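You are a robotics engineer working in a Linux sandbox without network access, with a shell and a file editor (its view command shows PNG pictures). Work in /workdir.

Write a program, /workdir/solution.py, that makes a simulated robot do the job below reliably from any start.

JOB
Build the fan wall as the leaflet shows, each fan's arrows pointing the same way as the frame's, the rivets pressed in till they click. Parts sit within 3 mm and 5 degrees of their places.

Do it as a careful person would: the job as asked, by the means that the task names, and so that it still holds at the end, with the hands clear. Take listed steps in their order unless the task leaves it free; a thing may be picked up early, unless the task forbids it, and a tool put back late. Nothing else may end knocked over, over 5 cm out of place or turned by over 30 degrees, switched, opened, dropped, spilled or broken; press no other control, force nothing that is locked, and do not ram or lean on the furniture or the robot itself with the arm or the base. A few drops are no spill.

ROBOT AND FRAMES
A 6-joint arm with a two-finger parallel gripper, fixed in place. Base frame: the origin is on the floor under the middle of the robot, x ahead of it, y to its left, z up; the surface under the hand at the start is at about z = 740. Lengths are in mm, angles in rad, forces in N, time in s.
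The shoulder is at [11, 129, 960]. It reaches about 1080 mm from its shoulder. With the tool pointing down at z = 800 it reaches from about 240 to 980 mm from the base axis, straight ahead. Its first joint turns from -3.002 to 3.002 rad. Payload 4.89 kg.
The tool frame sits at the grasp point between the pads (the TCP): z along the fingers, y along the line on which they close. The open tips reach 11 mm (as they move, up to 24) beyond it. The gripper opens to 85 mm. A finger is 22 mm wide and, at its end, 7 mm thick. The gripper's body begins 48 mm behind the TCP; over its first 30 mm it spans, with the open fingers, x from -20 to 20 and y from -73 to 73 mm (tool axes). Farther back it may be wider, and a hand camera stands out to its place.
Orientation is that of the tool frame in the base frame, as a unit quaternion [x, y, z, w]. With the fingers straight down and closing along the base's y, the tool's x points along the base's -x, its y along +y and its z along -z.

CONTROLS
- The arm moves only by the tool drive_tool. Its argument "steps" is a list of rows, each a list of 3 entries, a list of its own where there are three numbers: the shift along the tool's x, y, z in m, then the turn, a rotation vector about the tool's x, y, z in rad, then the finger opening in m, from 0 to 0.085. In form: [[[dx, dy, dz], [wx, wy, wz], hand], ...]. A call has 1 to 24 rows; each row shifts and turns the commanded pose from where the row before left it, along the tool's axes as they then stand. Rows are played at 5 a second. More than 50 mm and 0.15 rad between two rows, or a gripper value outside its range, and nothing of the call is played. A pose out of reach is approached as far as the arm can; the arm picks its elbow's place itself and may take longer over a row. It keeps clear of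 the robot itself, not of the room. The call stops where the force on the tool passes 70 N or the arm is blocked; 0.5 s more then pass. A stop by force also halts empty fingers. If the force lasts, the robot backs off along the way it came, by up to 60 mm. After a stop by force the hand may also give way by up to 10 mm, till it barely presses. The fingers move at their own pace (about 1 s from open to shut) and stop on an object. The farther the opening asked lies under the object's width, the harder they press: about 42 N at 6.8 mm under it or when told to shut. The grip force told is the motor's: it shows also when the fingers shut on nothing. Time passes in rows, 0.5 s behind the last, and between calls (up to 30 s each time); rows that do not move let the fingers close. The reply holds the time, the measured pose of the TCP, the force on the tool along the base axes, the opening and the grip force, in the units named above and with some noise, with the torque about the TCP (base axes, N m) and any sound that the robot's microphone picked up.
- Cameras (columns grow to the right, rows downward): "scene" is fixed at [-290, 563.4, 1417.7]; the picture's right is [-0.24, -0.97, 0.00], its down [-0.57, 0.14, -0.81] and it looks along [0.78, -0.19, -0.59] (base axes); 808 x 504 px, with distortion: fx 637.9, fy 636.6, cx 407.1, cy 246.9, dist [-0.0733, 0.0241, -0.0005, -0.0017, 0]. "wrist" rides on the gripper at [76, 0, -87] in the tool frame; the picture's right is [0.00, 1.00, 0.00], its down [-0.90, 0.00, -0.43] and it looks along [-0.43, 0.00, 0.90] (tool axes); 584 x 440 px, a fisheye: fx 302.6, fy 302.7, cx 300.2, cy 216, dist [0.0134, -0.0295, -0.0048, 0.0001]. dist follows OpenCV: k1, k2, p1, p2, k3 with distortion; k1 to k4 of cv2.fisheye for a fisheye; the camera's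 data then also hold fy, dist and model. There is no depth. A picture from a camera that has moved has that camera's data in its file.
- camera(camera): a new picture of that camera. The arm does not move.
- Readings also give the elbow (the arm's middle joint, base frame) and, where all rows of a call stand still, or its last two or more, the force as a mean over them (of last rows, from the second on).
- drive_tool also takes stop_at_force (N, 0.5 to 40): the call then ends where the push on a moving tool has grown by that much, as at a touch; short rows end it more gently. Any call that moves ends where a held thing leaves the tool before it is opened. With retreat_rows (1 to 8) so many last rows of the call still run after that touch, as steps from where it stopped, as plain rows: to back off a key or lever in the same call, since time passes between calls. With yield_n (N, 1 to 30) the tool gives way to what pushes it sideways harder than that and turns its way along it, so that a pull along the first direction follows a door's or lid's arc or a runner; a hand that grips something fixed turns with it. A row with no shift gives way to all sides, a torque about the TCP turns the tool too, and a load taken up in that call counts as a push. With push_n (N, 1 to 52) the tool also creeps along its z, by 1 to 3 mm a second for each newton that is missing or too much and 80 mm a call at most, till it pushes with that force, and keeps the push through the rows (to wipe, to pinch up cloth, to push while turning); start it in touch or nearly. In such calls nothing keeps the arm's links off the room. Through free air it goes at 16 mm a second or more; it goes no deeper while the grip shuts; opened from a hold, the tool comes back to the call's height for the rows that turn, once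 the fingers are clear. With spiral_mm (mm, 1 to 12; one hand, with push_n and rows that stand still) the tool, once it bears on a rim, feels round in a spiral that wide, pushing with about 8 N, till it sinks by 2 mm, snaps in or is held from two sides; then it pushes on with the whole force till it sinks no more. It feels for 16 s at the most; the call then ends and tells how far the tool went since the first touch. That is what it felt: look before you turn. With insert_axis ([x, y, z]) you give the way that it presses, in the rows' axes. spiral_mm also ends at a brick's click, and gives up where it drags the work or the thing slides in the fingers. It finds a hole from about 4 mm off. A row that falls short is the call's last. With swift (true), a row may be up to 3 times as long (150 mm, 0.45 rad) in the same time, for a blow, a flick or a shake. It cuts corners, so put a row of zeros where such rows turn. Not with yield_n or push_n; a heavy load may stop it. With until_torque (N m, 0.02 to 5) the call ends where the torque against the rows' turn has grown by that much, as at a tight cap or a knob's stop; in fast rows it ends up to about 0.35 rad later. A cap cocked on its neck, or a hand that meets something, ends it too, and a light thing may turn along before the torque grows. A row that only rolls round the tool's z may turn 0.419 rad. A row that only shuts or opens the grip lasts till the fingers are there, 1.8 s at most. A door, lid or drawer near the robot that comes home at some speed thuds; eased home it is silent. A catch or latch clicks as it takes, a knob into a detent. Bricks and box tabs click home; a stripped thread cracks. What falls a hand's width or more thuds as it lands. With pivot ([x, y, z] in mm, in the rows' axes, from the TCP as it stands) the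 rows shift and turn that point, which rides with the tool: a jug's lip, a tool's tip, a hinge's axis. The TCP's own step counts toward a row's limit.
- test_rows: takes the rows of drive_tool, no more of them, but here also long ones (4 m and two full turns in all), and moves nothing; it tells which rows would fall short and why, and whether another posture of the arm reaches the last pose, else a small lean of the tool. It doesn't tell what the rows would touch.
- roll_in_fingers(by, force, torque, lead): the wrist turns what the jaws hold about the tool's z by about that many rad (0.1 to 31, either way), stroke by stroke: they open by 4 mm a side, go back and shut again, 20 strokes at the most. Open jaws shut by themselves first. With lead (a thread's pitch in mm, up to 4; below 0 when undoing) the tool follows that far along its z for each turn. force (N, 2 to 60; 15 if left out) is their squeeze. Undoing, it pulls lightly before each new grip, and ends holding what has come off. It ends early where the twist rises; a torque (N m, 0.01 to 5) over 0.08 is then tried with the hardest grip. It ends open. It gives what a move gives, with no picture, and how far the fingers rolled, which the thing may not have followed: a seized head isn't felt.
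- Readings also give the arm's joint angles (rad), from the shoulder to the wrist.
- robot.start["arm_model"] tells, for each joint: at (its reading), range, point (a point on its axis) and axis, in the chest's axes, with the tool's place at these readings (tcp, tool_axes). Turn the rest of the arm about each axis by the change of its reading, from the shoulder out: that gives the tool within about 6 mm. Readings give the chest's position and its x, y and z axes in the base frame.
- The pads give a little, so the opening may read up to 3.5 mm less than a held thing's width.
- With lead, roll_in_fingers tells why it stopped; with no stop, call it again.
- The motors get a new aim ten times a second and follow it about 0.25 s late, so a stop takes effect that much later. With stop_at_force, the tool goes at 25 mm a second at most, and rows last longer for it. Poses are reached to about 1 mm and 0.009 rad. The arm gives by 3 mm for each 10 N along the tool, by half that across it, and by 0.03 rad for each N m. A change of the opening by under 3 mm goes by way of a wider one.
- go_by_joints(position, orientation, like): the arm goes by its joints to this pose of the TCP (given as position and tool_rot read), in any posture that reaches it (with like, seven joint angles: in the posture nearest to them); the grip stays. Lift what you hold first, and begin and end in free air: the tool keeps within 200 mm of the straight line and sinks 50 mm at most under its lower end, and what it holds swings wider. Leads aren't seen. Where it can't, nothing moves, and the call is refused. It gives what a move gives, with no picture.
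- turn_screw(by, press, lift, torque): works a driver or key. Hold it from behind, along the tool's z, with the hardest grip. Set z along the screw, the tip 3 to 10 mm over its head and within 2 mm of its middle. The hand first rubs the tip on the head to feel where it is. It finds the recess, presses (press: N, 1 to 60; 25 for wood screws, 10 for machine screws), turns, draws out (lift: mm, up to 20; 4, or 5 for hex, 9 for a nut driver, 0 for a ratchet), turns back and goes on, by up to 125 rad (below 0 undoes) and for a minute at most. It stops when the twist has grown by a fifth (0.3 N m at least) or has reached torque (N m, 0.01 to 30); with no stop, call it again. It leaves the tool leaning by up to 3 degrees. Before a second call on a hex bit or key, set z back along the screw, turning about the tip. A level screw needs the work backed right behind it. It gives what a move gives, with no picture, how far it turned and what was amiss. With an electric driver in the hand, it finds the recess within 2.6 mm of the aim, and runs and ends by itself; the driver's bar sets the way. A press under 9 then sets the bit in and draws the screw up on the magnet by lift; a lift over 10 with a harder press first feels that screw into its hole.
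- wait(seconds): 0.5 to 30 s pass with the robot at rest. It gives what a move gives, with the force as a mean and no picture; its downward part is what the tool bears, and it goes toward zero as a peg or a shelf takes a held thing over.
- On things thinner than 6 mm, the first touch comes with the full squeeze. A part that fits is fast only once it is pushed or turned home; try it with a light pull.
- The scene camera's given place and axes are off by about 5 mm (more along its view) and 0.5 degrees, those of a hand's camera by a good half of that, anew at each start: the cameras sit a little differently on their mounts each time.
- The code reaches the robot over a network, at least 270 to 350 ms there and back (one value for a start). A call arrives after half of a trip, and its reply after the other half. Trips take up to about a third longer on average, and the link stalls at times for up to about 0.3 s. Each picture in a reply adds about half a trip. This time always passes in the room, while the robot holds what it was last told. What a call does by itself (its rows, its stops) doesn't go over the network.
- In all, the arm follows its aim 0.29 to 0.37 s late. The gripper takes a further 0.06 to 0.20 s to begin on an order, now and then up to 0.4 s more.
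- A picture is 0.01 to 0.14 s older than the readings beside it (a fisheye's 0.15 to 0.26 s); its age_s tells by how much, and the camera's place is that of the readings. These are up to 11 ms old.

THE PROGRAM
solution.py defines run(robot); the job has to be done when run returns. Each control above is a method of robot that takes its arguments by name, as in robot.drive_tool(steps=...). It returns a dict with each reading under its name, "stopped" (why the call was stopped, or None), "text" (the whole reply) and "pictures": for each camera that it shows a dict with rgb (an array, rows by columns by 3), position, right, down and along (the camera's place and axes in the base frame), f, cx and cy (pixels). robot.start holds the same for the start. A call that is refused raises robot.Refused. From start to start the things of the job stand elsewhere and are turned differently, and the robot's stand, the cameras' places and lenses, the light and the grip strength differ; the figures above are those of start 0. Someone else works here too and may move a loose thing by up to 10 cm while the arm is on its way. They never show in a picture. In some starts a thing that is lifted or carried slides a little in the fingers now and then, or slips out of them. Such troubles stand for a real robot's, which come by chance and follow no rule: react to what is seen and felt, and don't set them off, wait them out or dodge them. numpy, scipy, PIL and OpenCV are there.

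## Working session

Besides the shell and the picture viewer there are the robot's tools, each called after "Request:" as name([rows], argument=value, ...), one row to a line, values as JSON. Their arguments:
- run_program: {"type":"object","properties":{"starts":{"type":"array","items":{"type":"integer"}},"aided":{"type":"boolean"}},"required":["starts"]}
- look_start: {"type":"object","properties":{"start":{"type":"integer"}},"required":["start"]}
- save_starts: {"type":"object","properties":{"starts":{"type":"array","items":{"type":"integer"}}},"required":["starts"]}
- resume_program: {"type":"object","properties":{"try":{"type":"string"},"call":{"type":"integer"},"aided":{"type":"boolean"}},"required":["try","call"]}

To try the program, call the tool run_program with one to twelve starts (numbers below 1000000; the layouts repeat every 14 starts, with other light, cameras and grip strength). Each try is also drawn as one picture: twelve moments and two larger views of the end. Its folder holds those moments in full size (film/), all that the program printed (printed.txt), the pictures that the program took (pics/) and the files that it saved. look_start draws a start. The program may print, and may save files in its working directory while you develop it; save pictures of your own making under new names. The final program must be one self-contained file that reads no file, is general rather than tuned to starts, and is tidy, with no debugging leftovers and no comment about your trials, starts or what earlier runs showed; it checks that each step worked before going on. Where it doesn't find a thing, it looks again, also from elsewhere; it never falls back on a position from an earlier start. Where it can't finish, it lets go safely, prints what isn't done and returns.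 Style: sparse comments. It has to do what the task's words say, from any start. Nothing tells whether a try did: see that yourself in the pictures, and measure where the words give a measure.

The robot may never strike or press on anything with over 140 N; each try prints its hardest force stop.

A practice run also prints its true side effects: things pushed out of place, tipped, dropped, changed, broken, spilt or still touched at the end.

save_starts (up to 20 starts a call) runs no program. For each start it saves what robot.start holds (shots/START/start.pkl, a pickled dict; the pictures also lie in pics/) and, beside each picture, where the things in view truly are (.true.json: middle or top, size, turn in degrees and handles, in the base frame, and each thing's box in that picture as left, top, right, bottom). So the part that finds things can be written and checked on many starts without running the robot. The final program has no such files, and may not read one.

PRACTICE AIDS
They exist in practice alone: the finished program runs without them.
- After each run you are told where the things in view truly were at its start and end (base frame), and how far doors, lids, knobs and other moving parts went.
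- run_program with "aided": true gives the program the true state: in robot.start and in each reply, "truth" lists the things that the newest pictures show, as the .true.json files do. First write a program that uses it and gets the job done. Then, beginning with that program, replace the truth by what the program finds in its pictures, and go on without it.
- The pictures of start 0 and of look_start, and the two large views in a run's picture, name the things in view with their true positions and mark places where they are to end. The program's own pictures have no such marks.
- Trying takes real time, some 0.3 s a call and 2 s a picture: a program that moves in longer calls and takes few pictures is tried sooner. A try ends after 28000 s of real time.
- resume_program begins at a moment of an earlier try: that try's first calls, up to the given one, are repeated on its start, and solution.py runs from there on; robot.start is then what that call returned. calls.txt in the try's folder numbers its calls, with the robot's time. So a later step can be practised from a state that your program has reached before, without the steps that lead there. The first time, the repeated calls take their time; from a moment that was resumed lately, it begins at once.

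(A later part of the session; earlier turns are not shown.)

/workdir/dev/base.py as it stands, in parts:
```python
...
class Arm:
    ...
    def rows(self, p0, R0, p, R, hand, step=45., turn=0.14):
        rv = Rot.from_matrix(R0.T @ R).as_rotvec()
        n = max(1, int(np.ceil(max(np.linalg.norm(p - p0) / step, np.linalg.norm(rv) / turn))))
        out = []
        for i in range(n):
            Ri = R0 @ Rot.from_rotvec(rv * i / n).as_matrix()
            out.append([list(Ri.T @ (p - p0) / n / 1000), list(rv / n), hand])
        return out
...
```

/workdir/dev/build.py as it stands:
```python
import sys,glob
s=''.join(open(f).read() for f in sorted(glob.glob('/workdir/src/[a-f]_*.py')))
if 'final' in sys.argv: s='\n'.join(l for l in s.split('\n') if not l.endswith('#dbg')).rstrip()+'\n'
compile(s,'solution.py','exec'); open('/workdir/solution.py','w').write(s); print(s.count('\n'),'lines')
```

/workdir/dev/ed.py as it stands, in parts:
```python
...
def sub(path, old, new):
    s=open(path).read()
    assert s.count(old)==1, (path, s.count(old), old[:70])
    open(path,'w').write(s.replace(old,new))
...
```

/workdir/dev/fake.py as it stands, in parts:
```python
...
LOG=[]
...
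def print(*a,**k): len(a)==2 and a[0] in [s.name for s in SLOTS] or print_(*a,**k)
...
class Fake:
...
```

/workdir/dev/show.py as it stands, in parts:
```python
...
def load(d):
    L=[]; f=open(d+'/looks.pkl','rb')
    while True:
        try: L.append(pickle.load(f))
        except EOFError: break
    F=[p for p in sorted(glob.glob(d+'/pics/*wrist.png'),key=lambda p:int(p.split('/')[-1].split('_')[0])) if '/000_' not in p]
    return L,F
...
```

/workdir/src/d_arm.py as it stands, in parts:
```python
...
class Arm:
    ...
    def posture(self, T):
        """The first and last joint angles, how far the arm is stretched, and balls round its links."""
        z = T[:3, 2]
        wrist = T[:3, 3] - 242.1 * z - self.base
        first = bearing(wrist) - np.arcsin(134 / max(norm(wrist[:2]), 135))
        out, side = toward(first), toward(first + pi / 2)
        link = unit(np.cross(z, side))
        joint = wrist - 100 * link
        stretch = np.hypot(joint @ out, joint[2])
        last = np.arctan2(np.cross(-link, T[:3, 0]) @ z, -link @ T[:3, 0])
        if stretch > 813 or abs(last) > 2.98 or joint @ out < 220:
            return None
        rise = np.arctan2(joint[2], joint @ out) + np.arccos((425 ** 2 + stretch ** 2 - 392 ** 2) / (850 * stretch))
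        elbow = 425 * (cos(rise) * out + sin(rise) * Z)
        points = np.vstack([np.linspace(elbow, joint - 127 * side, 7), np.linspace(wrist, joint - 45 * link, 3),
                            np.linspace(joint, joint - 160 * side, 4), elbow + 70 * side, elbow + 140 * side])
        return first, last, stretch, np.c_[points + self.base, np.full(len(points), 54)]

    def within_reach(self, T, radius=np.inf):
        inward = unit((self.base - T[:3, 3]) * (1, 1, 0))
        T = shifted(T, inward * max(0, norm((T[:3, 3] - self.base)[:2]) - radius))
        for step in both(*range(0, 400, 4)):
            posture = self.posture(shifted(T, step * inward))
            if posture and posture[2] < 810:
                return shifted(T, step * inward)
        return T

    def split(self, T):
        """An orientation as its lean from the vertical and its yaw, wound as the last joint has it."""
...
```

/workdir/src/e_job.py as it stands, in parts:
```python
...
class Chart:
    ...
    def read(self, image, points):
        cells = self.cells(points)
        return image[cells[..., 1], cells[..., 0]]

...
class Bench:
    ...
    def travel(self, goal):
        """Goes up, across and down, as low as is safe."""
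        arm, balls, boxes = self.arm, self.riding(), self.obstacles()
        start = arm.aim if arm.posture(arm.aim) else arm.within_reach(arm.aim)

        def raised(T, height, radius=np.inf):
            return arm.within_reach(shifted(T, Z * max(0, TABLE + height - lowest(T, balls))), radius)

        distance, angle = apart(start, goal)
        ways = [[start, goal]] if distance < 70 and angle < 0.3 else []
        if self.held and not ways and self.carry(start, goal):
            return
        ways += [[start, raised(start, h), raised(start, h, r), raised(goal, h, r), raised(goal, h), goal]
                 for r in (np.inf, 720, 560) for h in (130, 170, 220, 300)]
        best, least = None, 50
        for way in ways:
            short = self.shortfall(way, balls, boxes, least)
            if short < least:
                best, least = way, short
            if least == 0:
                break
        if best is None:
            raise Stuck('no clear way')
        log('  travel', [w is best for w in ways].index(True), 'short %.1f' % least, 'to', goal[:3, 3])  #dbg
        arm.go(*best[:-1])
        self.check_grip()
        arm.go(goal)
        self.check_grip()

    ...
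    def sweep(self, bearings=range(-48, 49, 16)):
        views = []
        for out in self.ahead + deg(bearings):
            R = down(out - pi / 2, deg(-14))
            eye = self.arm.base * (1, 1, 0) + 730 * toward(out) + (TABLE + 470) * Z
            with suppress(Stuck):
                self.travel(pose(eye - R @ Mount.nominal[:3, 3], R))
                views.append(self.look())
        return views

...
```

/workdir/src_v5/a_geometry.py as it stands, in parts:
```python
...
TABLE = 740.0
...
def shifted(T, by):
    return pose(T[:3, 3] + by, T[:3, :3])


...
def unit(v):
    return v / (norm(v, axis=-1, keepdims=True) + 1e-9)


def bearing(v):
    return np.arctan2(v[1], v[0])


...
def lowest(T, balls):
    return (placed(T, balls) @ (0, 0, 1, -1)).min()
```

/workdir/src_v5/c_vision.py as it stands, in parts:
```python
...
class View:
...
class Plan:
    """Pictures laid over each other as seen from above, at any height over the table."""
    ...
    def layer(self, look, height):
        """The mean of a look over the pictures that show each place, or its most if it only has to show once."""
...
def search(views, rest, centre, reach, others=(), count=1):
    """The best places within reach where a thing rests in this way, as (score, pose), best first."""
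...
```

View /workdir/runs/022_start102/film.png

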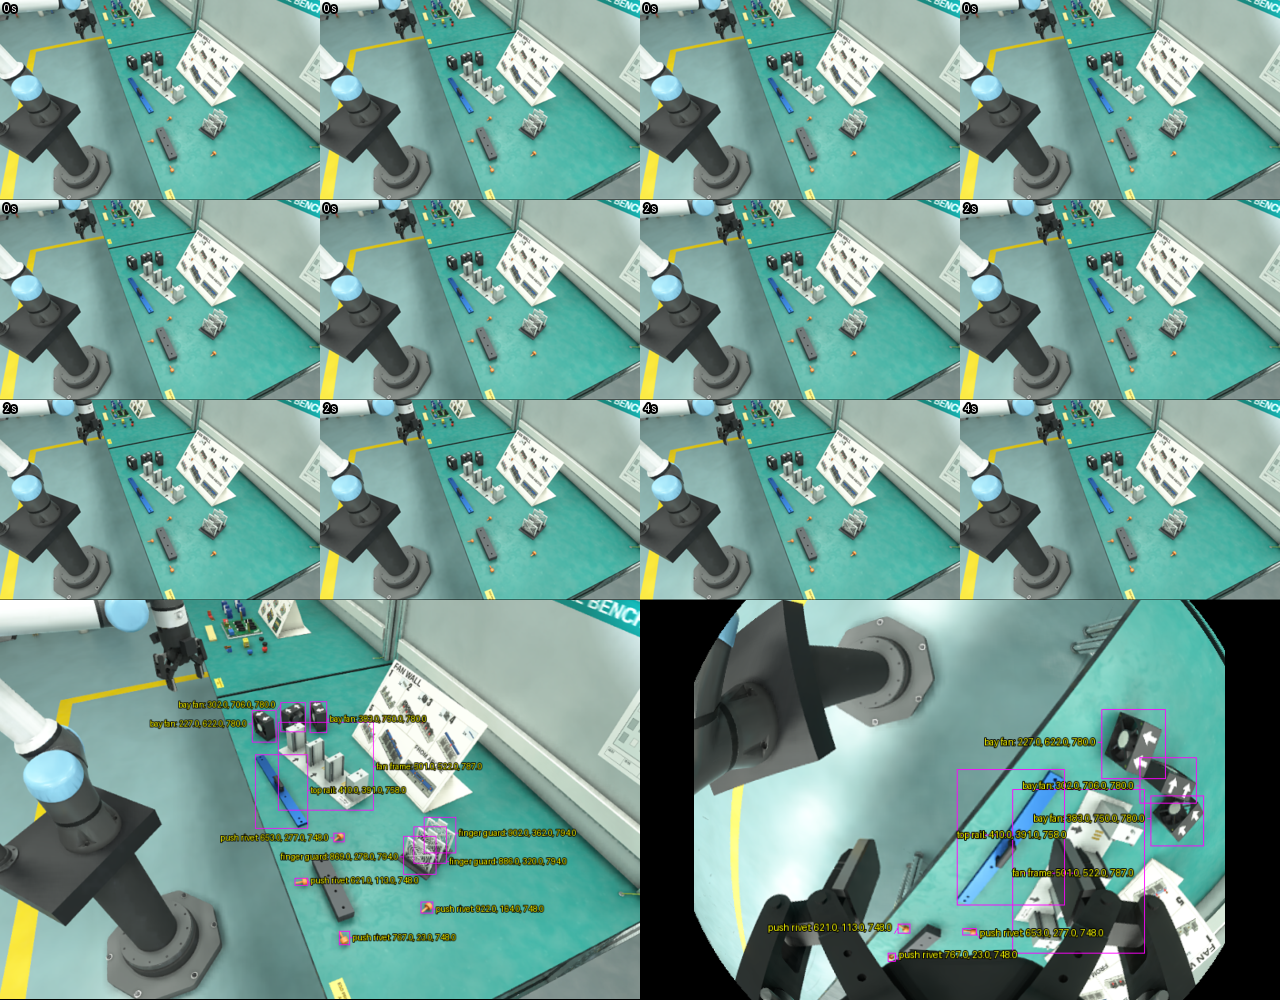

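```bash
cd /workdir && sed -n 1,374p src/c_vision.py
```

```text
# ---------------------------------------------------------------- seeing

class Mount:
    """The hand camera's nominal pose on the tool, and its correction as measured on the frame."""
    nominal = pose((76.35, 0, -86.8), rot(Y * deg(-25.5)) @ rot(Z * pi / 2))

    def __init__(self):
        self.fix = np.eye(4)


class View:
    def __init__(self, picture, mount=None, width=85.0):
        self.rgb = cv2.GaussianBlur(np.asarray(picture['rgb'], np.float32)[..., :3], (0, 0), 0.6)
        axes = Rotation.from_matrix(np.array([picture[k] for k in ('right', 'down', 'along')], float).T)
        self.given = pose(picture['position'], axes.as_matrix())
        self.f = np.array([picture['f'], picture.get('fy', picture['f'])])
        self.c = np.array([picture['cx'], picture['cy']])
        self.k = np.r_[picture.get('dist', []), np.zeros(5)]
        self.fisheye = picture.get('model') == 'fisheye'
        self.mount, self.hand = mount, []
        if mount:
            self.tool = self.given @ inv(mount.nominal)
            self.hand = [(self.tool @ T, half) for T, half in hand_boxes(width)]
        self.lit = cv2.erode((cv2.blur(self.rgb.max(2), (5, 5)) > 7).astype(np.uint8), np.ones((9, 9)),
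                             borderValue=0).astype(np.float32)
        self.looks = self.classify()

    @property
    def T(self):
        return self.given @ self.mount.fix if self.mount else self.given

    def classify(self):
        """How much each pixel has each look."""
        r, g, b = cv2.split(self.rgb)
        total = r + g + b + 30
        green, blue = (g - r) / total, (b - g) / total
        mat = (green > 0.13) & (blue < 0.08) & (g > 40)
        if mat.sum() < 500:
            mat = green >= np.percentile(green, 95)
        green_mat, blue_mat, light = (np.median(v[mat]) for v in (green, blue, g))
        is_blue = ramp(blue - blue_mat, 0.11, 0.19)
        is_orange = ramp(-green, 0.04, 0.11) * ramp(-blue, 0.0, 0.05)
        is_mat = ramp(green / max(green_mat, 0.1), 0.45, 0.7) * (1 - is_blue) * ramp(g / light, 0.2, 0.35)
        is_pale = ramp(r / light, 0.6, 0.9) * (1 - is_mat) * (1 - is_blue) * (1 - is_orange)
        looks = {'clear': is_mat, 'pale': is_pale, 'blue': is_blue, 'orange': is_orange, 'dim': 1 - is_pale,
                 'grey': 1 - is_orange, 'dark': np.maximum(1 - is_mat - is_pale - is_blue - is_orange, 0)}
        return {name: image.astype(np.float32) for name, image in looks.items()}

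    def project(self, points):
        T, k = self.T, self.k
        q = (points - T[:3, 3]) @ T[:3, :3]
        if self.fisheye:
            r = np.hypot(q[..., 0], q[..., 1]) + 1e-9
            angle = np.arctan2(r, q[..., 2])
            s = np.minimum(angle, 1.15) ** 2
            xy = q[..., :2] * (angle * (1 + s * (k[0] + s * (k[1] + s * (k[2] + s * k[3])))) / r)[..., None]
        else:
            x, y = (q[..., i] / np.maximum(q[..., 2], 1) for i in (0, 1))
            s = np.minimum(x * x + y * y, 1)
            gain = 1 + s * (k[0] + s * (k[1] + s * k[4]))
            xy = np.stack([x * gain + 2 * k[2] * x * y + k[3] * (s + 2 * x * x),
                           y * gain + 2 * k[3] * x * y + k[2] * (s + 2 * y * y)], -1)
        return xy * self.f + self.c

    @staticmethod
    def read(image, uv):
        return cv2.remap(image, np.clip(uv, -99, 9999).astype(np.float32), None, cv2.INTER_LINEAR)

    def shows(self, points, boxes):
        eye = self.T[:3, 3]
        inside = self.read(self.lit, self.project(points)[None])[0] > 0.99
        return inside & (first_hit(eye, points - eye, self.hand + boxes) > 1)

    def plan(self, grid, boxes, skip, backdrop=()):
        """The pixels of a level grid of points, and which of them show, other than against the backdrop."""
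        few, eye = grid[::skip, ::skip], self.T[:3, 3]
        rays = few.reshape(-1, 3) - eye
        open_ = (first_hit(eye, rays, self.hand + boxes) > 1) & np.isinf(first_hit(eye, rays, backdrop))
        open_ = open_.reshape(few.shape[:2])
        open_ = cv2.erode(open_.astype(np.uint8), np.ones((2, 2)), anchor=(0, 0))
        open_ = np.repeat(np.repeat(open_, skip, 0), skip, 1)[:grid.shape[0], :grid.shape[1]]
        uv = np.vstack([self.project(strip).astype(np.float32) for strip in np.array_split(grid, len(grid) // 99 + 1)])
        return uv, open_ * (self.read(self.lit, uv) > 0.99)


class Plan:
    """Pictures laid over each other as seen from above, at any height over the table."""

    def __init__(self, views, centre, reach, cell, boxes):
        self.views, self.cell, self.boxes, self.height, self.pixels = views, cell, boxes, None, []
        steps = cell * np.arange(-int(reach / cell), int(reach / cell) + 1)
        self.grid = np.stack(np.meshgrid(centre[0] + steps, centre[1] + steps, TABLE), -1)[:, :, 0]

    def layer(self, look, height):
        """The mean of a look over the pictures that show each place, or its most if it only has to show once."""
        if height != self.height:
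            skip = max(1, len(self.grid) // 140)
            self.height, self.pixels = height, [v.plan(self.grid + height * Z, self.boxes, skip) for v in self.views]
        total, most, count = np.zeros((3, *self.grid.shape[:2]), np.float32)
        for view, (uv, seen) in zip(self.views, self.pixels):
            value = seen * view.read(view.looks[look.split()[-1]], uv)
            total, most, count = total + value, np.maximum(most, value), count + seen
        ever = look == 'clear' or look.startswith('ever')
        return np.where(count > 0, most if ever else total / np.maximum(count, 1), np.nan)


def match(plan, marks, cells, yaws):
    """Scores each cell and yaw by the marks; gives scores, places and yaws of those that come into question."""
    size, found = len(plan.grid), []
    layers = [np.nan_to_num(plan.layer(look, height), nan=0.35).astype(np.float32).ravel() for look, height, _ in marks]
    for yaw in yaws:
        cell, score = cells, np.ones(len(cells), np.float32)
        for layer, (_, _, points) in zip(layers, marks):
            steps = np.rint(points / plan.cell @ rot(Z * yaw)[:2, :2].T).astype(int) @ (1, size)
            total = sum(layer[cell + step] for step in steps) / len(steps)
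            keep = total > (0.37 if layer is layers[0] else 0.15)
            cell, score = cell[keep], (score * total)[keep]
        keep = np.argsort(-score)[:500000 // len(yaws)]
        found.append((score[keep] ** (1 / len(marks)), cell[keep], np.full(len(keep), yaw)))
    score, cell, yaw = map(np.concatenate, zip(*found))
    return score, plan.grid.reshape(-1, 3)[cell], yaw


def search(views, rest, centre, reach, others=(), count=1):
    """The best places within reach where a thing rests in this way, as (score, pose), best first."""
    span = max(norm(points, axis=1).max() for _, _, points in rest.marks)
    boxes = boxes_of(others)
    plan = Plan(views, centre, reach + span + 3 * rest.cell, rest.cell, boxes)
    mat = np.nan_to_num(plan.layer('clear', min(rest.T[2, 3], rest.marks[0][1]))) > 0.6
    near_mat = cv2.distanceTransform((~mat).astype(np.uint8), cv2.DIST_L2, 3) * rest.cell < max(span, 110)
    in_reach = norm((plan.grid - centre)[..., :2], axis=2) < reach
    cells = np.flatnonzero((~mat | (rest is GUARD_FLAT)) & near_mat & in_reach)
    scores, places, yaws = match(plan, rest.marks, cells, np.arange(0, rest.period, rest.turn))
    found = []
    while len(scores) and len(found) < count and scores.max() > rest.least - 0.1:
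        best = scores.argmax()
        place, yaw = places[best], yaws[best]
        keep = norm(places - place, axis=1) > 0.8 * min(span, 50)
        scores, places, yaws = scores[keep], places[keep], yaws[keep]
        fine = Plan(views, place, span + 4 * rest.cell, rest.cell / 2, boxes)
        cells = np.flatnonzero(norm(fine.grid - place, axis=2) < 2.5 * rest.cell)
        s, p, a = match(fine, rest.marks, cells, yaw + rest.turn * np.linspace(-1.5, 1.5, 13))
        if len(s) and s.max() > rest.least:
            top = s > s.max() - 0.015
            found.append((s.max(), level(p[top].mean(0), a[top].mean())))
    return sorted(found, key=lambda f: -f[0])


def outline_of(mask):
    """The cells at the corners of the hull of a mask's largest piece."""
    _, labels, sizes, _ = cv2.connectedComponentsWithStats(mask.astype(np.uint8), None, 4)
    piece = labels == (1 + sizes[1:, 4].argmax() if len(sizes) > 1 else 0)
    return cv2.convexHull(np.argwhere(piece)[:, ::-1].astype(np.int32))[:, 0]


def against_mat(views, centre, reach):
    """For each picture, the pixels that have the mat behind them."""
    plan = Plan(views, centre, reach, 8, [])
    i, j = outline_of(plan.layer('clear', 0) > 0.8).T
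    rim = np.vstack([np.linspace(a, b, 12) for a, b in sides(plan.grid[j, i])])
    return [cv2.fillPoly(np.zeros_like(view.lit), [view.project(rim).astype(np.int32)], 1) for view in views]


def colour_volume(views, look, centre, reach, cell, others):
    """How well the pictures agree on this look at each point over the table, indexed by y, x and z."""
    plan = Plan(views, centre, reach, cell, boxes_of(t for t in others if t.shape.look != look))
    alike = boxes_of([t for t in others if t.shape.look == look], 2)
    images = [cv2.merge([cv2.morphologyEx(view.looks[look], cv2.MORPH_CLOSE, np.ones((7, 7))), mask])
              for view, mask in zip(views, against_mat(views, centre, reach + 300))]
    layers, skip = [], max(2, len(plan.grid) // 50)
    for height in np.arange(0, 160, cell):
        pixels, seen = zip(*[view.plan(plan.grid + height * Z, plan.boxes, skip, alike) for view in views])
        value, plain = np.moveaxis([View.read(image, uv) for image, uv in zip(images, pixels)], -1, 0)
        seen = np.array(seen) * np.maximum(plain, 1 - value)
        mean = ((value * seen).sum(0) + 0.1) / (seen.sum(0) + 0.5)
        layers.append(mean * (1 - 0.5 * ((1 - value) * seen).max(0)))
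    return np.stack(layers, -1).astype(np.float32), plan.grid[0, 0]


def jolt(random, shape, step, count):
    """Random turns, about its own axes, and shifts that move a shape's outline by about this step."""
    half = shape.boxes[0][1]
    turn = random.normal(size=(count, 3)) * step / (norm(half) - half + 8) / 1.5
    return Rotation.from_rotvec(turn).as_matrix(), random.normal(size=(count, 3)) * step * 0.6


def search_freely(views, shape, centre, reach, others):
    """Poses of any height and slant in which the shape fills one of the blobs of its colour."""
    random = np.random.default_rng(len(views))
    body, half = shape.boxes[0]
    cell = max(2.5 if shape is RIVET else 3.5, reach / 130)
    volume, corner = colour_volume(views, shape.look, centre, reach, cell, others)
    own = shape.boxes[:1] if shape is RAIL else shape.boxes
    inside = np.vstack([apply(T, random.uniform(-h, h, (90 if T is body else 14, 3))) for T, h in own])
    shell = apply(body, random.uniform(-half - 12, half + 12, (600, 3)))
    shell = shell[[clearance(np.r_[p, 0][None], pack(own)) > 4 for p in shell]][:110]

    def mean_at(points, R, p):
        x, y, z = np.moveaxis(np.rint((points @ R.transpose(0, 2, 1) + (p - corner)[:, None]) / cell), -1, 0)
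        return volume.ravel()[np.ravel_multi_index(np.array([y, x, z], int), volume.shape, mode='clip')].mean(1)

    def anneal(place, count=1000):
        p, R = np.tile(place, (count, 1)), Rotation.from_quat(random.normal(size=(count, 4))).as_matrix()
        score = np.full(count, -9.0)
        for i, step in enumerate(np.geomspace(min(12, norm(half) / 2), 0.7, 140)):
            turn, shift = jolt(random, shape, step, len(p))
            Q, q = R @ turn, p + shift
            q[:, 2] += np.maximum(0, TABLE - q[:, 2] - (Q[:, 2] @ shape.corners.T).min(1))
            new = mean_at(inside, Q, q) - 0.6 * mean_at(shell, Q, q)
            better = new > score
            score[better], R[better], p[better] = new[better], Q[better], q[better]
            if i % 20 == 19:
                keep = np.argsort(-score)[:max(120, len(score) // 2)]
                score, R, p = score[keep], R[keep], p[keep]
        return [pose(*best) for best in zip(p, R)]

    size, thin = np.cbrt(half.prod()) / cell, (half.min() + 3) / cell
    blobs = gaussian_filter(volume, 0.4 * thin) - gaussian_filter(volume, 1.3 * thin)
    blobs = gaussian_filter(np.maximum(blobs, 0) * volume, 0.6 * size)
    span, found = int(2 * size + 2), []
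    for _ in range(10):
        y, x, z = np.unravel_index(blobs.argmax(), blobs.shape)
        blobs[tuple(slice(max(0, i - span), i + span + 1) for i in (y, x, z))] = -9
        room = len(found) + 3
        for T in anneal(corner + cell * np.array([x, y, z])):
            corners = apply(T, shape.corners)[:, None]
            new = all(norm(corners - apply(F, shape.corners), axis=2).min(1).max() > 8 for F in found)
            if len(found) < room and new and is_borne(Thing(shape, T), others, 7):
                found.append(T)
    return found


def find_edges(view, thing, boxes, window):
    """Model points that the picture should show, and for each the nearest fitting edge across the outline."""
    T, eye = thing.T, view.T[:3, 3]
    rows = thing.shape.edges(apply(inv(T), eye))
    points = apply(T, rows[:, :3])
    along, face, other = (rows[:, i:i + 3] @ T[:3, :3].T for i in (3, 6, 9))
    sight = unit(eye - points)
    a, b, painted = (face * sight).sum(1), (other * sight).sum(1), rows[:, 15] == PAINTED
    crease = (a > 0.04) & (b > 0.04) & ~painted
    upper = np.round(face[:, 2] - other[:, 2]) * (rows[:, 15] == SHARP)
    use = ((a > 0.04) | ((b > 0.04) & ~painted)) & ~(crease & (upper == 0)) & (abs((along * sight).sum(1)) < 0.95)
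    use &= view.shows(points + sight, boxes + thing.boxes(-0.4))
    colour = np.where(crease[:, None], upper[:, None] / 3, rows[:, 12:15])[use]
    inward = np.where((a > 0.04)[:, None], -other, -face)[use]
    points, along = points[use], along[use]
    if not len(points):
        return points, np.zeros((0, 2)), np.zeros((0, 2)), np.zeros(0), np.zeros(0)
    uv = view.project(points)
    tangent = unit(view.project(points + 0.2 * along) - uv)
    across = tangent[:, ::-1] * (-1, 1)
    across *= np.sign(((view.project(points + 0.2 * inward) - uv) * across).sum(1, keepdims=True) + 1e-9)
    offsets = np.arange(-window - 1, window + 1.1, 0.5)
    line = uv[:, None] + offsets[:, None] * across[:, None]
    profile = sum(view.read(view.rgb, line + s * tangent[:, None]) for s in (-0.7, 0, 0.7)) / 3
    profile = (profile * colour[:, None]).sum(2)
    slope, offsets = (profile[:, 3:] - profile[:, :-3]) / 1.5, (offsets[3:] + offsets[:-3]) / 2
    left, mid, right = slope[:, :-2], slope[:, 1:-1], slope[:, 2:]
    peaks = np.where((mid >= left) & (mid > right) & (mid > 3), mid, 0)
    k = (np.sqrt(peaks) * np.exp(-(offsets[1:-1] / window) ** 2)).argmax(1)
    i = np.arange(len(k))
    left, mid, right, strength = left[i, k], mid[i, k], right[i, k], peaks[i, k]
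    offset = offsets[k + 1] + 0.25 * np.clip((left - right) / (left - 2 * mid + right - 1e-6), -1, 1)
    return points, uv + offset[:, None] * across, across, ramp(strength, 2.9, 12), ~crease[use] * 1.0


def fit(views, thing, spread, others=(), axes=np.eye(3), windows=(5, 3, 2, 2), mount=None):
    """Moves a thing (and, if given, the camera's mount) till its edges lie on those in the pictures.

    spread tells how far it may be off along and about the axes. Gives the share of its outline that fits,
    of which each point counts as far as it tells about the thing's place.
    """
    boxes = boxes_of(others, 1.5)
    weight = 1 / np.r_[spread, 0.25, [4] * 3 + [0.008] * 3 if mount else []] ** 2
    moved, thing.share, thing.support = np.zeros(len(weight)), 0.0, 0
    for window in windows:
        found = [(view, *find_edges(view, thing, boxes, window)) for view in views]
        found = [(view, apply(inv(thing.T), points), *rest) for view, points, *rest in found if len(points)]
        if sum(len(f[1]) for f in found) < 12:
            return 0.0
        for scale in (window / 2, window / 3, window / 4):
            H, g, fits, tells = np.diag(weight), -weight * moved, [], []
            for view, local, seen, across, trust, glows in found:
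                points, camera = apply(thing.T, local), view.T
                uv = view.project(points)
                miss = ((seen - uv) * across).sum(1) + moved[6] * glows
                slope = np.stack([((view.project(points + 0.1 * e) - uv) * across).sum(1) for e in np.eye(3)], 1) * 10
                J = np.c_[slope @ axes, np.cross(points - thing.T[:3, 3], slope) @ axes, -glows]
                if mount:
                    J = np.c_[J, -slope @ camera[:3, :3], -np.cross(points - camera[:3, 3], slope) @ camera[:3, :3]]
                w = trust / (1 + (miss / scale) ** 2) ** 2 / 0.5 ** 2
                H, g = H + (J.T * w) @ J, g + (J.T * w) @ miss
                fits.append((abs(miss) < 0.9) & (trust > 0))
                tells.append(np.minimum(1, norm(J[:, :3] / weight[:3], axis=1) / max(spread[:3])))
            step = np.linalg.solve(H, g)
            moved += step
            thing.T = shifted(turned(thing.T, axes @ step[3:6], thing.T[:3, 3]), axes @ step[:3])
            if mount:
                mount.fix = mount.fix @ pose(step[7:10], rot(step[10:]))
    fits, tells = np.concatenate(fits), np.concatenate(tells)
    thing.share, thing.support = fits @ tells / tells.sum(), (2 * fits - 1) @ tells
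    return thing.share


ON_TABLE = (8, 8, 0.05, 0.0005, 0.0005, 0.1)
ASKEW = (5, 5, 5, 0.1, 0.1, 0.1)
NEARLY_THERE = (1.5, 1.5, 0.2, 0.006, 0.006, 0.03)


def overlaps(thing, others, depth=2.5):
    balls = placed(thing.T, thing.shape.balls)
    others = [t for t in others if not (thing.shape is GUARD and t.shape is RACK)]
    return clearance(balls, pack(boxes_of(others, -0.5))) < -min(depth, 0.32 * depth * balls[:, 3].max())


def is_borne(thing, others, slack):
    """Whether a thing touches the table or a thing that it could lie on, without being in one."""
    beds = pack(boxes_of(t for t in others if t.shape is not LEAFLET))
    gap = min(apply(thing.T, thing.shape.corners)[:, 2].min() - TABLE,
              clearance(placed(thing.T, thing.shape.balls), beds) - 2)
    return gap < slack and not overlaps(thing, others, slack)


def ranked(things):
    return sorted(things, key=lambda t: (t.share < 0.5, -t.support if t.share >= 0.5 else -t.share))


def find(views, rests, centre, reach, others=(), count=1, windows=(4, 3, 2, 2)):
    """Things that rest in one of these ways and whose outlines fit the pictures, best first."""
    fitted = []
    for rest in rests:
        for _, place in search(views, rest, centre, reach, others, count + 3):
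            for way in rest.ways:
                thing = Thing(rest.shape, place @ way)
                if not overlaps(thing, others):
                    fit(views, thing, ON_TABLE, others, windows=windows)
                    fitted.append(thing)
    found = []
    for thing in ranked(fitted):
        if len(found) < count and not overlaps(thing, found):
            found.append(thing)
    return found


def find_askew(views, shape, centre, reach, others):
    """The best fitting thing of this shape, though it lie on or lean against something else."""
    def best_of(poses, count):
        things = [Thing(shape, T, True) for T in poses]
        for thing in things:
            fit(views, thing, ASKEW, others, windows=(7, 5, 3, 2))
        return ranked([t for t in things if is_borne(t, others, 5)])[:count]

    found = best_of(search_freely(views, shape, centre, reach, others), 4)
    found = best_of([t.T @ alike for t in found for alike in (np.eye(4), *shape.alikes)], 2)
    random = np.random.default_rng(0)
    for step in (9, 6, 3) if found and found[0].share > 0.4 else ():
        found = ranked(found + best_of([found[0].T @ pose(p, R) for R, p in zip(*jolt(random, shape, step, 10))], 1))
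    return [laid_down(views, thing, others) for thing in found[:1]]


def laid_down(views, thing, others):
    """The thing as resting on the table, if that fits the pictures about as well."""
    ways = [way @ twin for rest in RESTS if rest.shape is thing.shape for way in rest.ways
            for twin in thing.shape.twins]
    way = max(ways, key=lambda T: T[2, :3] @ thing.T[2, :3])
    if norm(way[2, :3] - thing.T[2, :3]) > 0.2 or abs(TABLE + way[2, 3] - thing.T[2, 3]) > 4:
        return thing
    flat = turned(thing.T, np.cross(thing.T[:3, :3] @ way[2, :3], Z), thing.T[:3, 3])
    flat = Thing(thing.shape, shifted(flat, Z * (TABLE + way[2, 3] - flat[2, 3])))
    fit(views, flat, ON_TABLE, others)
    return flat if flat.share > 0.72 or flat.support > 0.85 * thing.support else thing
```

```bash
cd /workdir && cp solution.py dev/solution_022.py && cat > solution.py <<'E'
import numpy as np, json
from scipy.spatial.transform import Rotation as Ro
def run(robot):
    s=robot.start
    T0=np.eye(4); T0[:3,:3]=Ro.from_quat(s['tool_rot']).as_matrix(); T0[:3,3]=s['position']
    base=np.add(s['chest position'], s['arm_model']['point'][0])
    out=[]
    D=np.diag([-1.,1,-1])
    for b in (-30,0,30,60,90,110):
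      for z in (800,950,1070,1200):
        for yaw in (-90,0,90,150):
            a=np.radians(b); R=Ro.from_rotvec([0,0,a+np.radians(yaw)]).as_matrix()@D
            rs=list(range(620,199,-20)); rows=[]; last=T0
            Rm=Ro.from_rotvec([0,0,(a+np.radians(yaw))/2]).as_matrix()@D
            a0=(np.arctan2(T0[1,3],T0[0,3]-60)+a)/2
            Ps=[(np.array([base[0]+680*np.cos(a0),680*np.sin(a0),1050]),Rm)]+[(np.array([base[0]+r*np.cos(a),r*np.sin(a),z]),R) for r in rs]
            for p,Q in Ps:
                T=np.eye(4); T[:3,:3]=Q; T[:3,3]=p
                d=np.linalg.inv(last)@T; last=T
                rows.append([(d[:3,3]/1000).tolist(),Ro.from_matrix(d[:3,:3]).as_rotvec().tolist(),0.085])
            try: t=robot.test_rows(steps=rows)['text']
            except robot.Refused as e: t='REFUSED '+str(e)
            out.append((b,z,yaw,t))
    json.dump(out,open('probe.json','w'))
E
```

```text
(no output)
```

Request:
run_program(starts=[0], aided=true)

```text
start 0: the program ran to its end; ended at 34 s after 96 calls; force stops 0; side effects: none; picture: runs/025_start0/film.png
truly, at the start (base frame, mm): fan frame middle [498.0, 481.0, 787.0], turned -42.0 degrees; bay fan middle [258.0, 613.0, 780.0], turned -109.0 degrees; finger guard middle [750.0, 186.0, 794.0], turned -21.0 degrees; bay fan middle [470.0, 725.0, 780.0], turned 57.0 degrees; finger guard middle [766.0, 228.0, 794.0], turned -21.0 degrees; bay fan middle [531.0, 622.0, 780.0], turned -30.0 degrees; finger guard middle [782.0, 270.0, 794.0], turned -21.0 degrees; top rail middle [389.0, 399.0, 758.0], turned -50.0 degrees; push rivet middle [549.0, 247.0, 748.0], turned -109.0 degrees; push rivet middle [569.0, 174.0, 748.0], turned -168.0 degrees; push rivet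 middle [717.0, 411.0, 748.0], turned 71.0 degrees; push rivet middle [893.0, 369.0, 748.0], turned 105.0 degrees; rivet holder middle [661.0, 166.0, 753.0], turned -45.0 degrees; guard rack middle [766.0, 228.0, 749.0], turned -21.0 degrees
truly, at the end (base frame, mm): fan frame middle [498.0, 481.0, 787.0], turned -42.0 degrees; bay fan middle [258.0, 613.0, 780.0], turned -109.0 degrees; finger guard middle [750.0, 186.0, 794.0], turned -21.0 degrees; bay fan middle [470.0, 725.0, 780.0], turned 57.0 degrees; finger guard middle [766.0, 228.0, 794.0], turned -21.0 degrees; bay fan middle [531.0, 622.0, 780.0], turned -30.0 degrees; finger guard middle [782.0, 270.0, 794.0], turned -21.0 degrees; top rail middle [389.0, 399.0, 758.0], turned -50.0 degrees; push rivet middle [549.0, 247.0, 748.0], turned -109.0 degrees; push rivet middle [569.0, 174.0, 748.0], turned -168.0 degrees; push rivet middle [717.0, 411.0, 748.0], turned 71.0 degrees; push rivet middle [893.0, 369.0, 748.0], turned 105.0 degrees; rivet holder middle [661.0, 166.0, 753.0], turned -45.0 degrees; guard rack middle [766.0, 228.0, 749.0], turned -21.0 degrees
```

```bash
cd /workdir && cp dev/solution_022.py solution.py && python - <<'E'
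import json,re
o=json.load(open('runs/025_start0/probe.json'))
print(o[0][3][:900]); print()
for b,z,y,t in o:
    m=re.search(r'row (\d+)[^r]*?: ([a-z\' ]+)',t)
    r=re.findall(r'row (\d+): ([^;]+);',t)
    print(b,z,y,[(620-20*(int(a)-2),c[:34]) for a,c in r[:1]] if r else t[:60].replace('\n',' '))
E
```

```text
would fall short: row 20, 21, 22, 23 (row 20: the arm would meet the robot's body; short by 5.0 mm and 0.0 rad; another posture of the arm reaches the last pose)

-30 800 -90 [(260, "the arm would meet the robot's bod")]
-30 800 0 [(260, "the arm would meet the robot's bod")]
-30 800 90 [(260, "the arm would meet the robot's bod")]
-30 800 150 [(280, 'joint 6 at its end (1 is at the sh')]
-30 950 -90 every row is in reach
-30 950 0 every row is in reach
-30 950 90 every row is in reach
-30 950 150 [(280, 'joint 6 at its end (1 is at the sh')]
-30 1070 -90 every row is in reach
-30 1070 0 every row is in reach
-30 1070 90 every row is in reach
-30 1070 150 [(280, 'joint 6 at its end (1 is at the sh')]
-30 1200 -90 every row is in reach
-30 1200 0 every row is in reach
-30 1200 90 every row is in reach
-30 1200 150 [(280, 'joint 6 at its end (1 is at the sh')]
0 800 -90 [(260, "the arm would meet the robot's bod")]
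0 800 0 [(260, "the arm would meet the robot's bod")]
0 800 90 [(260, "the arm would meet the robot's bod")]
0 800 150 [(280, 'joint 6 at its end (1 is at the sh')]
0 950 -90 every row is in reach
0 950 0 every row is in reach
0 950 90 every row is in reach
0 950 150 [(280, 'joint 6 at its end (1 is at the sh')]
0 1070 -90 every row is in reach
0 1070 0 every row is in reach
0 1070 90 every row is in reach
0 1070 150 [(280, 'joint 6 at its end (1 is at the sh')]
0 1200 -90 every row is in reach
0 1200 0 every row is in reach
0 1200 90 every row is in reach
0 1200 150 [(280, 'joint 6 at its end (1 is at the sh')]
30 800 -90 [(260, "the arm would meet the robot's bod")]
30 800 0 [(260, "the arm would meet the robot's bod")]
30 800 90 [(260, "the arm would meet the robot's bod")]
30 800 150 [(280, 'joint 6 at its end (1 is at the sh')]
30 950 -90 every row is in reach
30 950 0 every row is in reach
30 950 90 every row is in reach
30 950 150 [(280, 'joint 6 at its end (1 is at the sh')]
30 1070 -90 every row is in reach
30 1070 0 every row is in reach
30 1070 90 every row is in reach
30 1070 150 [(280, 'joint 6 at its end (1 is at the sh')]
30 1200 -90 every row is in reach
30 1200 0 every row is in reach
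30 1200 90 every row is in reach
30 1200 150 [(280, 'joint 6 at its end (1 is at the sh')]
60 800 -90 [(260, "the arm would meet the robot's bod")]
60 800 0 [(260, "the arm would meet the robot's bod")]
60 800 90 [(260, "the arm would meet the robot's bod")]
60 800 150 [(280, 'joint 6 at its end (1 is at the sh')]
60 950 -90 [(320, "the arm would meet the robot's bod")]
60 950 0 [(320, "the arm would meet the robot's bod")]
60 950 90 [(320, "the arm would meet the robot's bod")]
60 950 150 [(320, "the arm would meet the robot's bod")]
60 1070 -90 [(360, "the arm would meet the robot's bod")]
60 1070 0 [(360, "the arm would meet the robot's bod")]
60 1070 90 [(360, "the arm would meet the robot's bod")]
60 1070 150 [(360, "the arm would meet the robot's bod")]
60 1200 -90 [(360, "the arm would meet the robot's bod")]
60 1200 0 [(360, "the arm would meet the robot's bod")]
60 1200 90 [(360, "the arm would meet the robot's bod")]
60 1200 150 [(360, "the arm would meet the robot's bod")]
90 800 -90 [(240, "the arm would meet the robot's bod")]
90 800 0 [(240, "the arm would meet the robot's bod")]
90 800 90 [(260, "the arm would meet the robot's bod")]
90 800 150 [(280, 'joint 6 at its end (1 is at the sh')]
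90 950 -90 [(340, "the arm would meet the robot's bod")]
90 950 0 [(340, "the arm would meet the robot's bod")]
90 950 90 [(340, "the arm would meet the robot's bod")]
90 950 150 [(340, "the arm would meet the robot's bod")]
90 1070 -90 [(380, "the arm would meet the robot's bod")]
90 1070 0 [(380, "the arm would meet the robot's bod")]
90 1070 90 [(380, "the arm would meet the robot's bod")]
90 1070 150 [(380, "the arm would meet the robot's bod")]
90 1200 -90 [(380, "the arm would meet the robot's bod")]
90 1200 0 [(380, "the arm would meet the robot's bod")]
90 1200 90 [(380, "the arm would meet the robot's bod")]
90 1200 150 [(380, "the arm would meet the robot's bod")]
110 800 -90 [(240, "the arm would meet the robot's bod")]
110 800 0 [(240, "the arm would meet the robot's bod")]
110 800 90 [(260, "the arm would meet the robot's bod")]
110 800 150 [(280, 'joint 6 at its end (1 is at the sh')]
110 950 -90 [(380, "the arm would meet the robot's bod")]
110 950 0 [(380, "the arm would meet the robot's bod")]
110 950 90 [(380, "the arm would meet the robot's bod")]
110 950 150 [(380, "the arm would meet the robot's bod")]
110 1070 -90 [(420, "the arm would meet the robot's bod")]
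110 1070 0 [(420, "the arm would meet the robot's bod")]
110 1070 90 [(420, "the arm would meet the robot's bod")]
110 1070 150 [(420, "the arm would meet the robot's bod")]
110 1200 -90 [(420, "the arm would meet the robot's bod")]
110 1200 0 [(420, "the arm would meet the robot's bod")]
110 1200 90 [(420, "the arm would meet the robot's bod")]
110 1200 150 [(420, "the arm would meet the robot's bod")]
```

```bash
cd /workdir && cp -r src src_v6 && cat dev/ed.py && python - <<'E'
exec(open('dev/ed.py').read())
sub(D,"""        rise = np.arctan2(joint[2], joint @ out) + np.arccos((425 ** 2 + stretch ** 2 - 392 ** 2) / (850 * stretch))
""","""        rise = np.arctan2(joint[2], joint @ out) + np.arccos((425 ** 2 + stretch ** 2 - 392 ** 2) / (850 * stretch))
        if rise + 0.2 * first > 2:  # the upper arm would lean back into the robot's body
            return None
""")
sub(D,"""    def within_reach(self, T, radius=np.inf):
        inward = unit((self.base - T[:3, 3]) * (1, 1, 0))
        T = shifted(T, inward * max(0, norm((T[:3, 3] - self.base)[:2]) - radius))
""","""    def within_reach(self, T, ring=(0, np.inf)):
        inward, radius = unit((self.base - T[:3, 3]) * (1, 1, 0)), norm((T[:3, 3] - self.base)[:2])
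        T = shifted(T, inward * (radius - np.clip(radius, *ring)))
""")
sub(E,"""        def raised(T, height, radius=np.inf):
            return arm.within_reach(shifted(T, Z * max(0, TABLE + height - lowest(T, balls))), radius)
""","""        def raised(T, height, *ring):
            return arm.within_reach(shifted(T, Z * max(0, TABLE + height - lowest(T, balls))), *ring)
""")
sub(E,"""                 for r in (np.inf, 720, 560) for h in (130, 170, 220, 300)]""","""                 for r in ((0, np.inf), (0, 720), (0, 560), (700, 720)) for h in (130, 170, 220, 300)]""")
sub(E,"""        views = []
        for out in self.ahead + deg(bearings):
""","""        views, side = [], 1 if bearing(self.arm.T[:3, 3] - self.arm.base) < self.ahead else -1
        for out in self.ahead + side * deg(bearings):
""")
sub(C,"""    near_mat = cv2.distanceTransform((~mat).astype(np.uint8), cv2.DIST_L2, 3) * rest.cell < max(span, 110)""","""    near_mat = cv2.distanceTransform((~mat).astype(np.uint8), cv2.DIST_L2, 3) < max(span, 110) / rest.cell""")
E
grep -n "within_reach(.*, [0-9r]" src/*.py; grep -n "distanceTransform" src/*.py; python dev/build.py; sed -n 1,30p dev/lib.py; grep -h "travel" runs/02[0-2]_start*/log.txt | awk '{print $2}' | sort -n | uniq -c
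```

```text
A,B,C,D,E,F=['/workdir/src/'+n for n in ('a_geometry.py','b_shapes.py','c_vision.py','d_arm.py','e_job.py','f_dbg.py')]
def sub(path, old, new):
    s=open(path).read()
    assert s.count(old)==1, (path, s.count(old), old[:70])
    open(path,'w').write(s.replace(old,new))
def span(path, first, nxt, new):
    s=open(path).read()
    assert s.count(first)==1, (path, s.count(first), first)
    i=s.index(first); j=s.index(nxt,i+1) if nxt else len(s)
    open(path,'w').write(s[:i]+new+s[j:])
src/d_arm.py:46:    def within_reach(self, T, ring=(0, np.inf)):
src/e_job.py:137:        goal = arm.within_reach(shifted(arm.aim, Z * max(0, TABLE + 200 - arm.aim[2, 3])))
src/e_job.py:587:        self.travel(arm.within_reach(shifted(release, 45 * Z) @ inv(self.hold)))
src/e_job.py:607:        self.travel(self.arm.within_reach(shifted(tool, 45 * Z)))
src/e_job.py:644:            self.travel(arm.within_reach(shifted(start, 19 * Z)))
src/e_job.py:701:            arm.go(arm.within_reach(shifted(arm.aim, 45 * Z)))
src/c_vision.py:130:    near_mat = cv2.distanceTransform((~mat).astype(np.uint8), cv2.DIST_L2, 3) < max(span, 110) / rest.cell
src/e_job.py:20:        return self.cell * cv2.distanceTransform(padded, cv2.DIST_L2, 3)[1:-1, 1:-1]
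1875 lines
import sys,glob,json,time,cv2,numpy as np
for f in sorted(glob.glob('/workdir/src/[a-e]_*.py')): exec(compile(open(f).read(),f,'exec'))
def pic(path):
    c=json.load(open(path.replace('.png','.json'))); c['rgb']=cv2.imread(path)[:,:,::-1].copy(); return c
def draw(view,things,sc=1.5,others=()):
    im=cv2.resize(np.clip(view.rgb,0,255).astype(np.uint8)[:,:,::-1],None,fx=sc,fy=sc,interpolation=cv2.INTER_CUBIC)
    for t in things:
        P,seen,ac,tr,_=find_edges(view,t,boxes_of([o for o in list(things)+list(others) if o is not t],1.5),2)
        if not len(P): continue
        uv=view.project(P); ok=(abs(((seen-uv)*ac).sum(1))<.9)&(tr>0)
        for u,o in zip(uv,ok): cv2.circle(im,tuple(np.rint(((u+.5)*sc-.5)*8).astype(int).tolist()),6,(0,0,255) if o else (255,0,255),-1,cv2.LINE_AA,3)
    return im
def mont(ims,cols,out='v/a.png'):
    h=max(i.shape[0] for i in ims); w=max(i.shape[1] for i in ims)
    ims=[cv2.copyMakeBorder(i,0,h-i.shape[0],0,w-i.shape[1],0) for i in ims]
    while len(ims)%cols: ims.append(ims[0]*0)
    cv2.imwrite('/workdir/'+out,np.vstack([np.hstack(ims[i:i+cols]) for i in range(0,len(ims),cols)]))
   1314 0
     11 1
```

```bash
cd /workdir && cat > dev/startpose.py <<'E'
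import sys; sys.argv=['x','0']
src=open('/workdir/dev/fake.py').read().split("if __name__")[0]; exec(src)
rng=np.random.default_rng(0); bad=0
aheads=[]
for p in sorted(glob.glob('shots/*/start.pkl')):
    s=pickle.load(open(p,'rb')); base=np.add(s['chest position'], s['arm_model']['point'][0])
    plan = Plan([View(s['pictures']['scene'])], base, 1050, 10, []); spokes=plan.grid-base
    mat=(np.nan_to_num(plan.layer('clear', 0)) > 0.6) & (norm(spokes[..., :2], axis=2) < 1050)
    aheads.append(np.degrees(np.median(bearing(spokes[mat].T))))
print('ahead',np.round(sorted(aheads)))
class B2(B):
    def look(s): return 1
from collections import Counter
ways=Counter()
for k in range(150):
    r=Fake(0); a=deg(rng.uniform(-10,110)); rad=rng.uniform(385,620)
    r.start['position']=np.array([60+rad*cos(a),rad*sin(a),rng.uniform(1000,1120)]); r.T[:3,3]=r.start['position']
    b=r.b=B2(r); b.ahead=deg(rng.uniform(min(aheads)-8,max(aheads)+8)); LOG.clear()
    n=len(b.sweep()); 
    un=[l for l in LOG if 'UNREACH' in l]
    ways.update(l.split()[1] for l in LOG if 'travel' in l)
    if n<7 or un: print(round(np.degrees(a)),round(rad),round(np.degrees(b.ahead)),n,len(un))
    if k<25:
        LOG.clear(); n=len(b.sweep((8, 40, 72, 56, 24, -8, -40, -72, -56, -24)))
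        if n<10 or any('UNREACH' in l for l in LOG): print('second',n,round(np.degrees(b.ahead)))
print(ways)
E
python dev/startpose.py; python dev/fake.py 0,1,2,3,4,5,6,7,8,9,10,11,12,13
```

```text
ahead [33. 35. 36. 37. 38. 41. 41. 41. 41. 42. 42. 42. 43. 43. 44. 46. 46. 46.
 47. 48. 49. 49. 49. 49. 49. 49. 50. 51. 54. 54. 55. 55. 56. 56. 56.]
93 393 32 7 1
101 401 28 7 1
103 415 27 7 1
107 410 41 7 1
Counter({'0': 1050})
0 left [] rows 1564 12s stops 1 short [] []
1 left [] rows 1782 13s stops 3 short [] []
2 left [] rows 1454 13s stops 0 short [] []
3 left [] rows 1656 13s stops 2 short [] []
4 left [] rows 1634 16s stops 1 short [] []
5 left [] rows 1499 19s stops 0 short [] []
6 left [] rows 1484 20s stops 0 short [] []
7 left [] rows 1753 22s stops 3 short [] []
8 left [] rows 1553 18s stops 1 short [] []
9 left [] rows 1672 19s stops 2 short [] []
10 left [] rows 1739 22s stops 3 short [] []
11 left [] rows 1702 12s stops 3 short [] []
12 left [] rows 1656 19s stops 1 short [] []
13 left [] rows 1473 17s stops 0 short [] []
```

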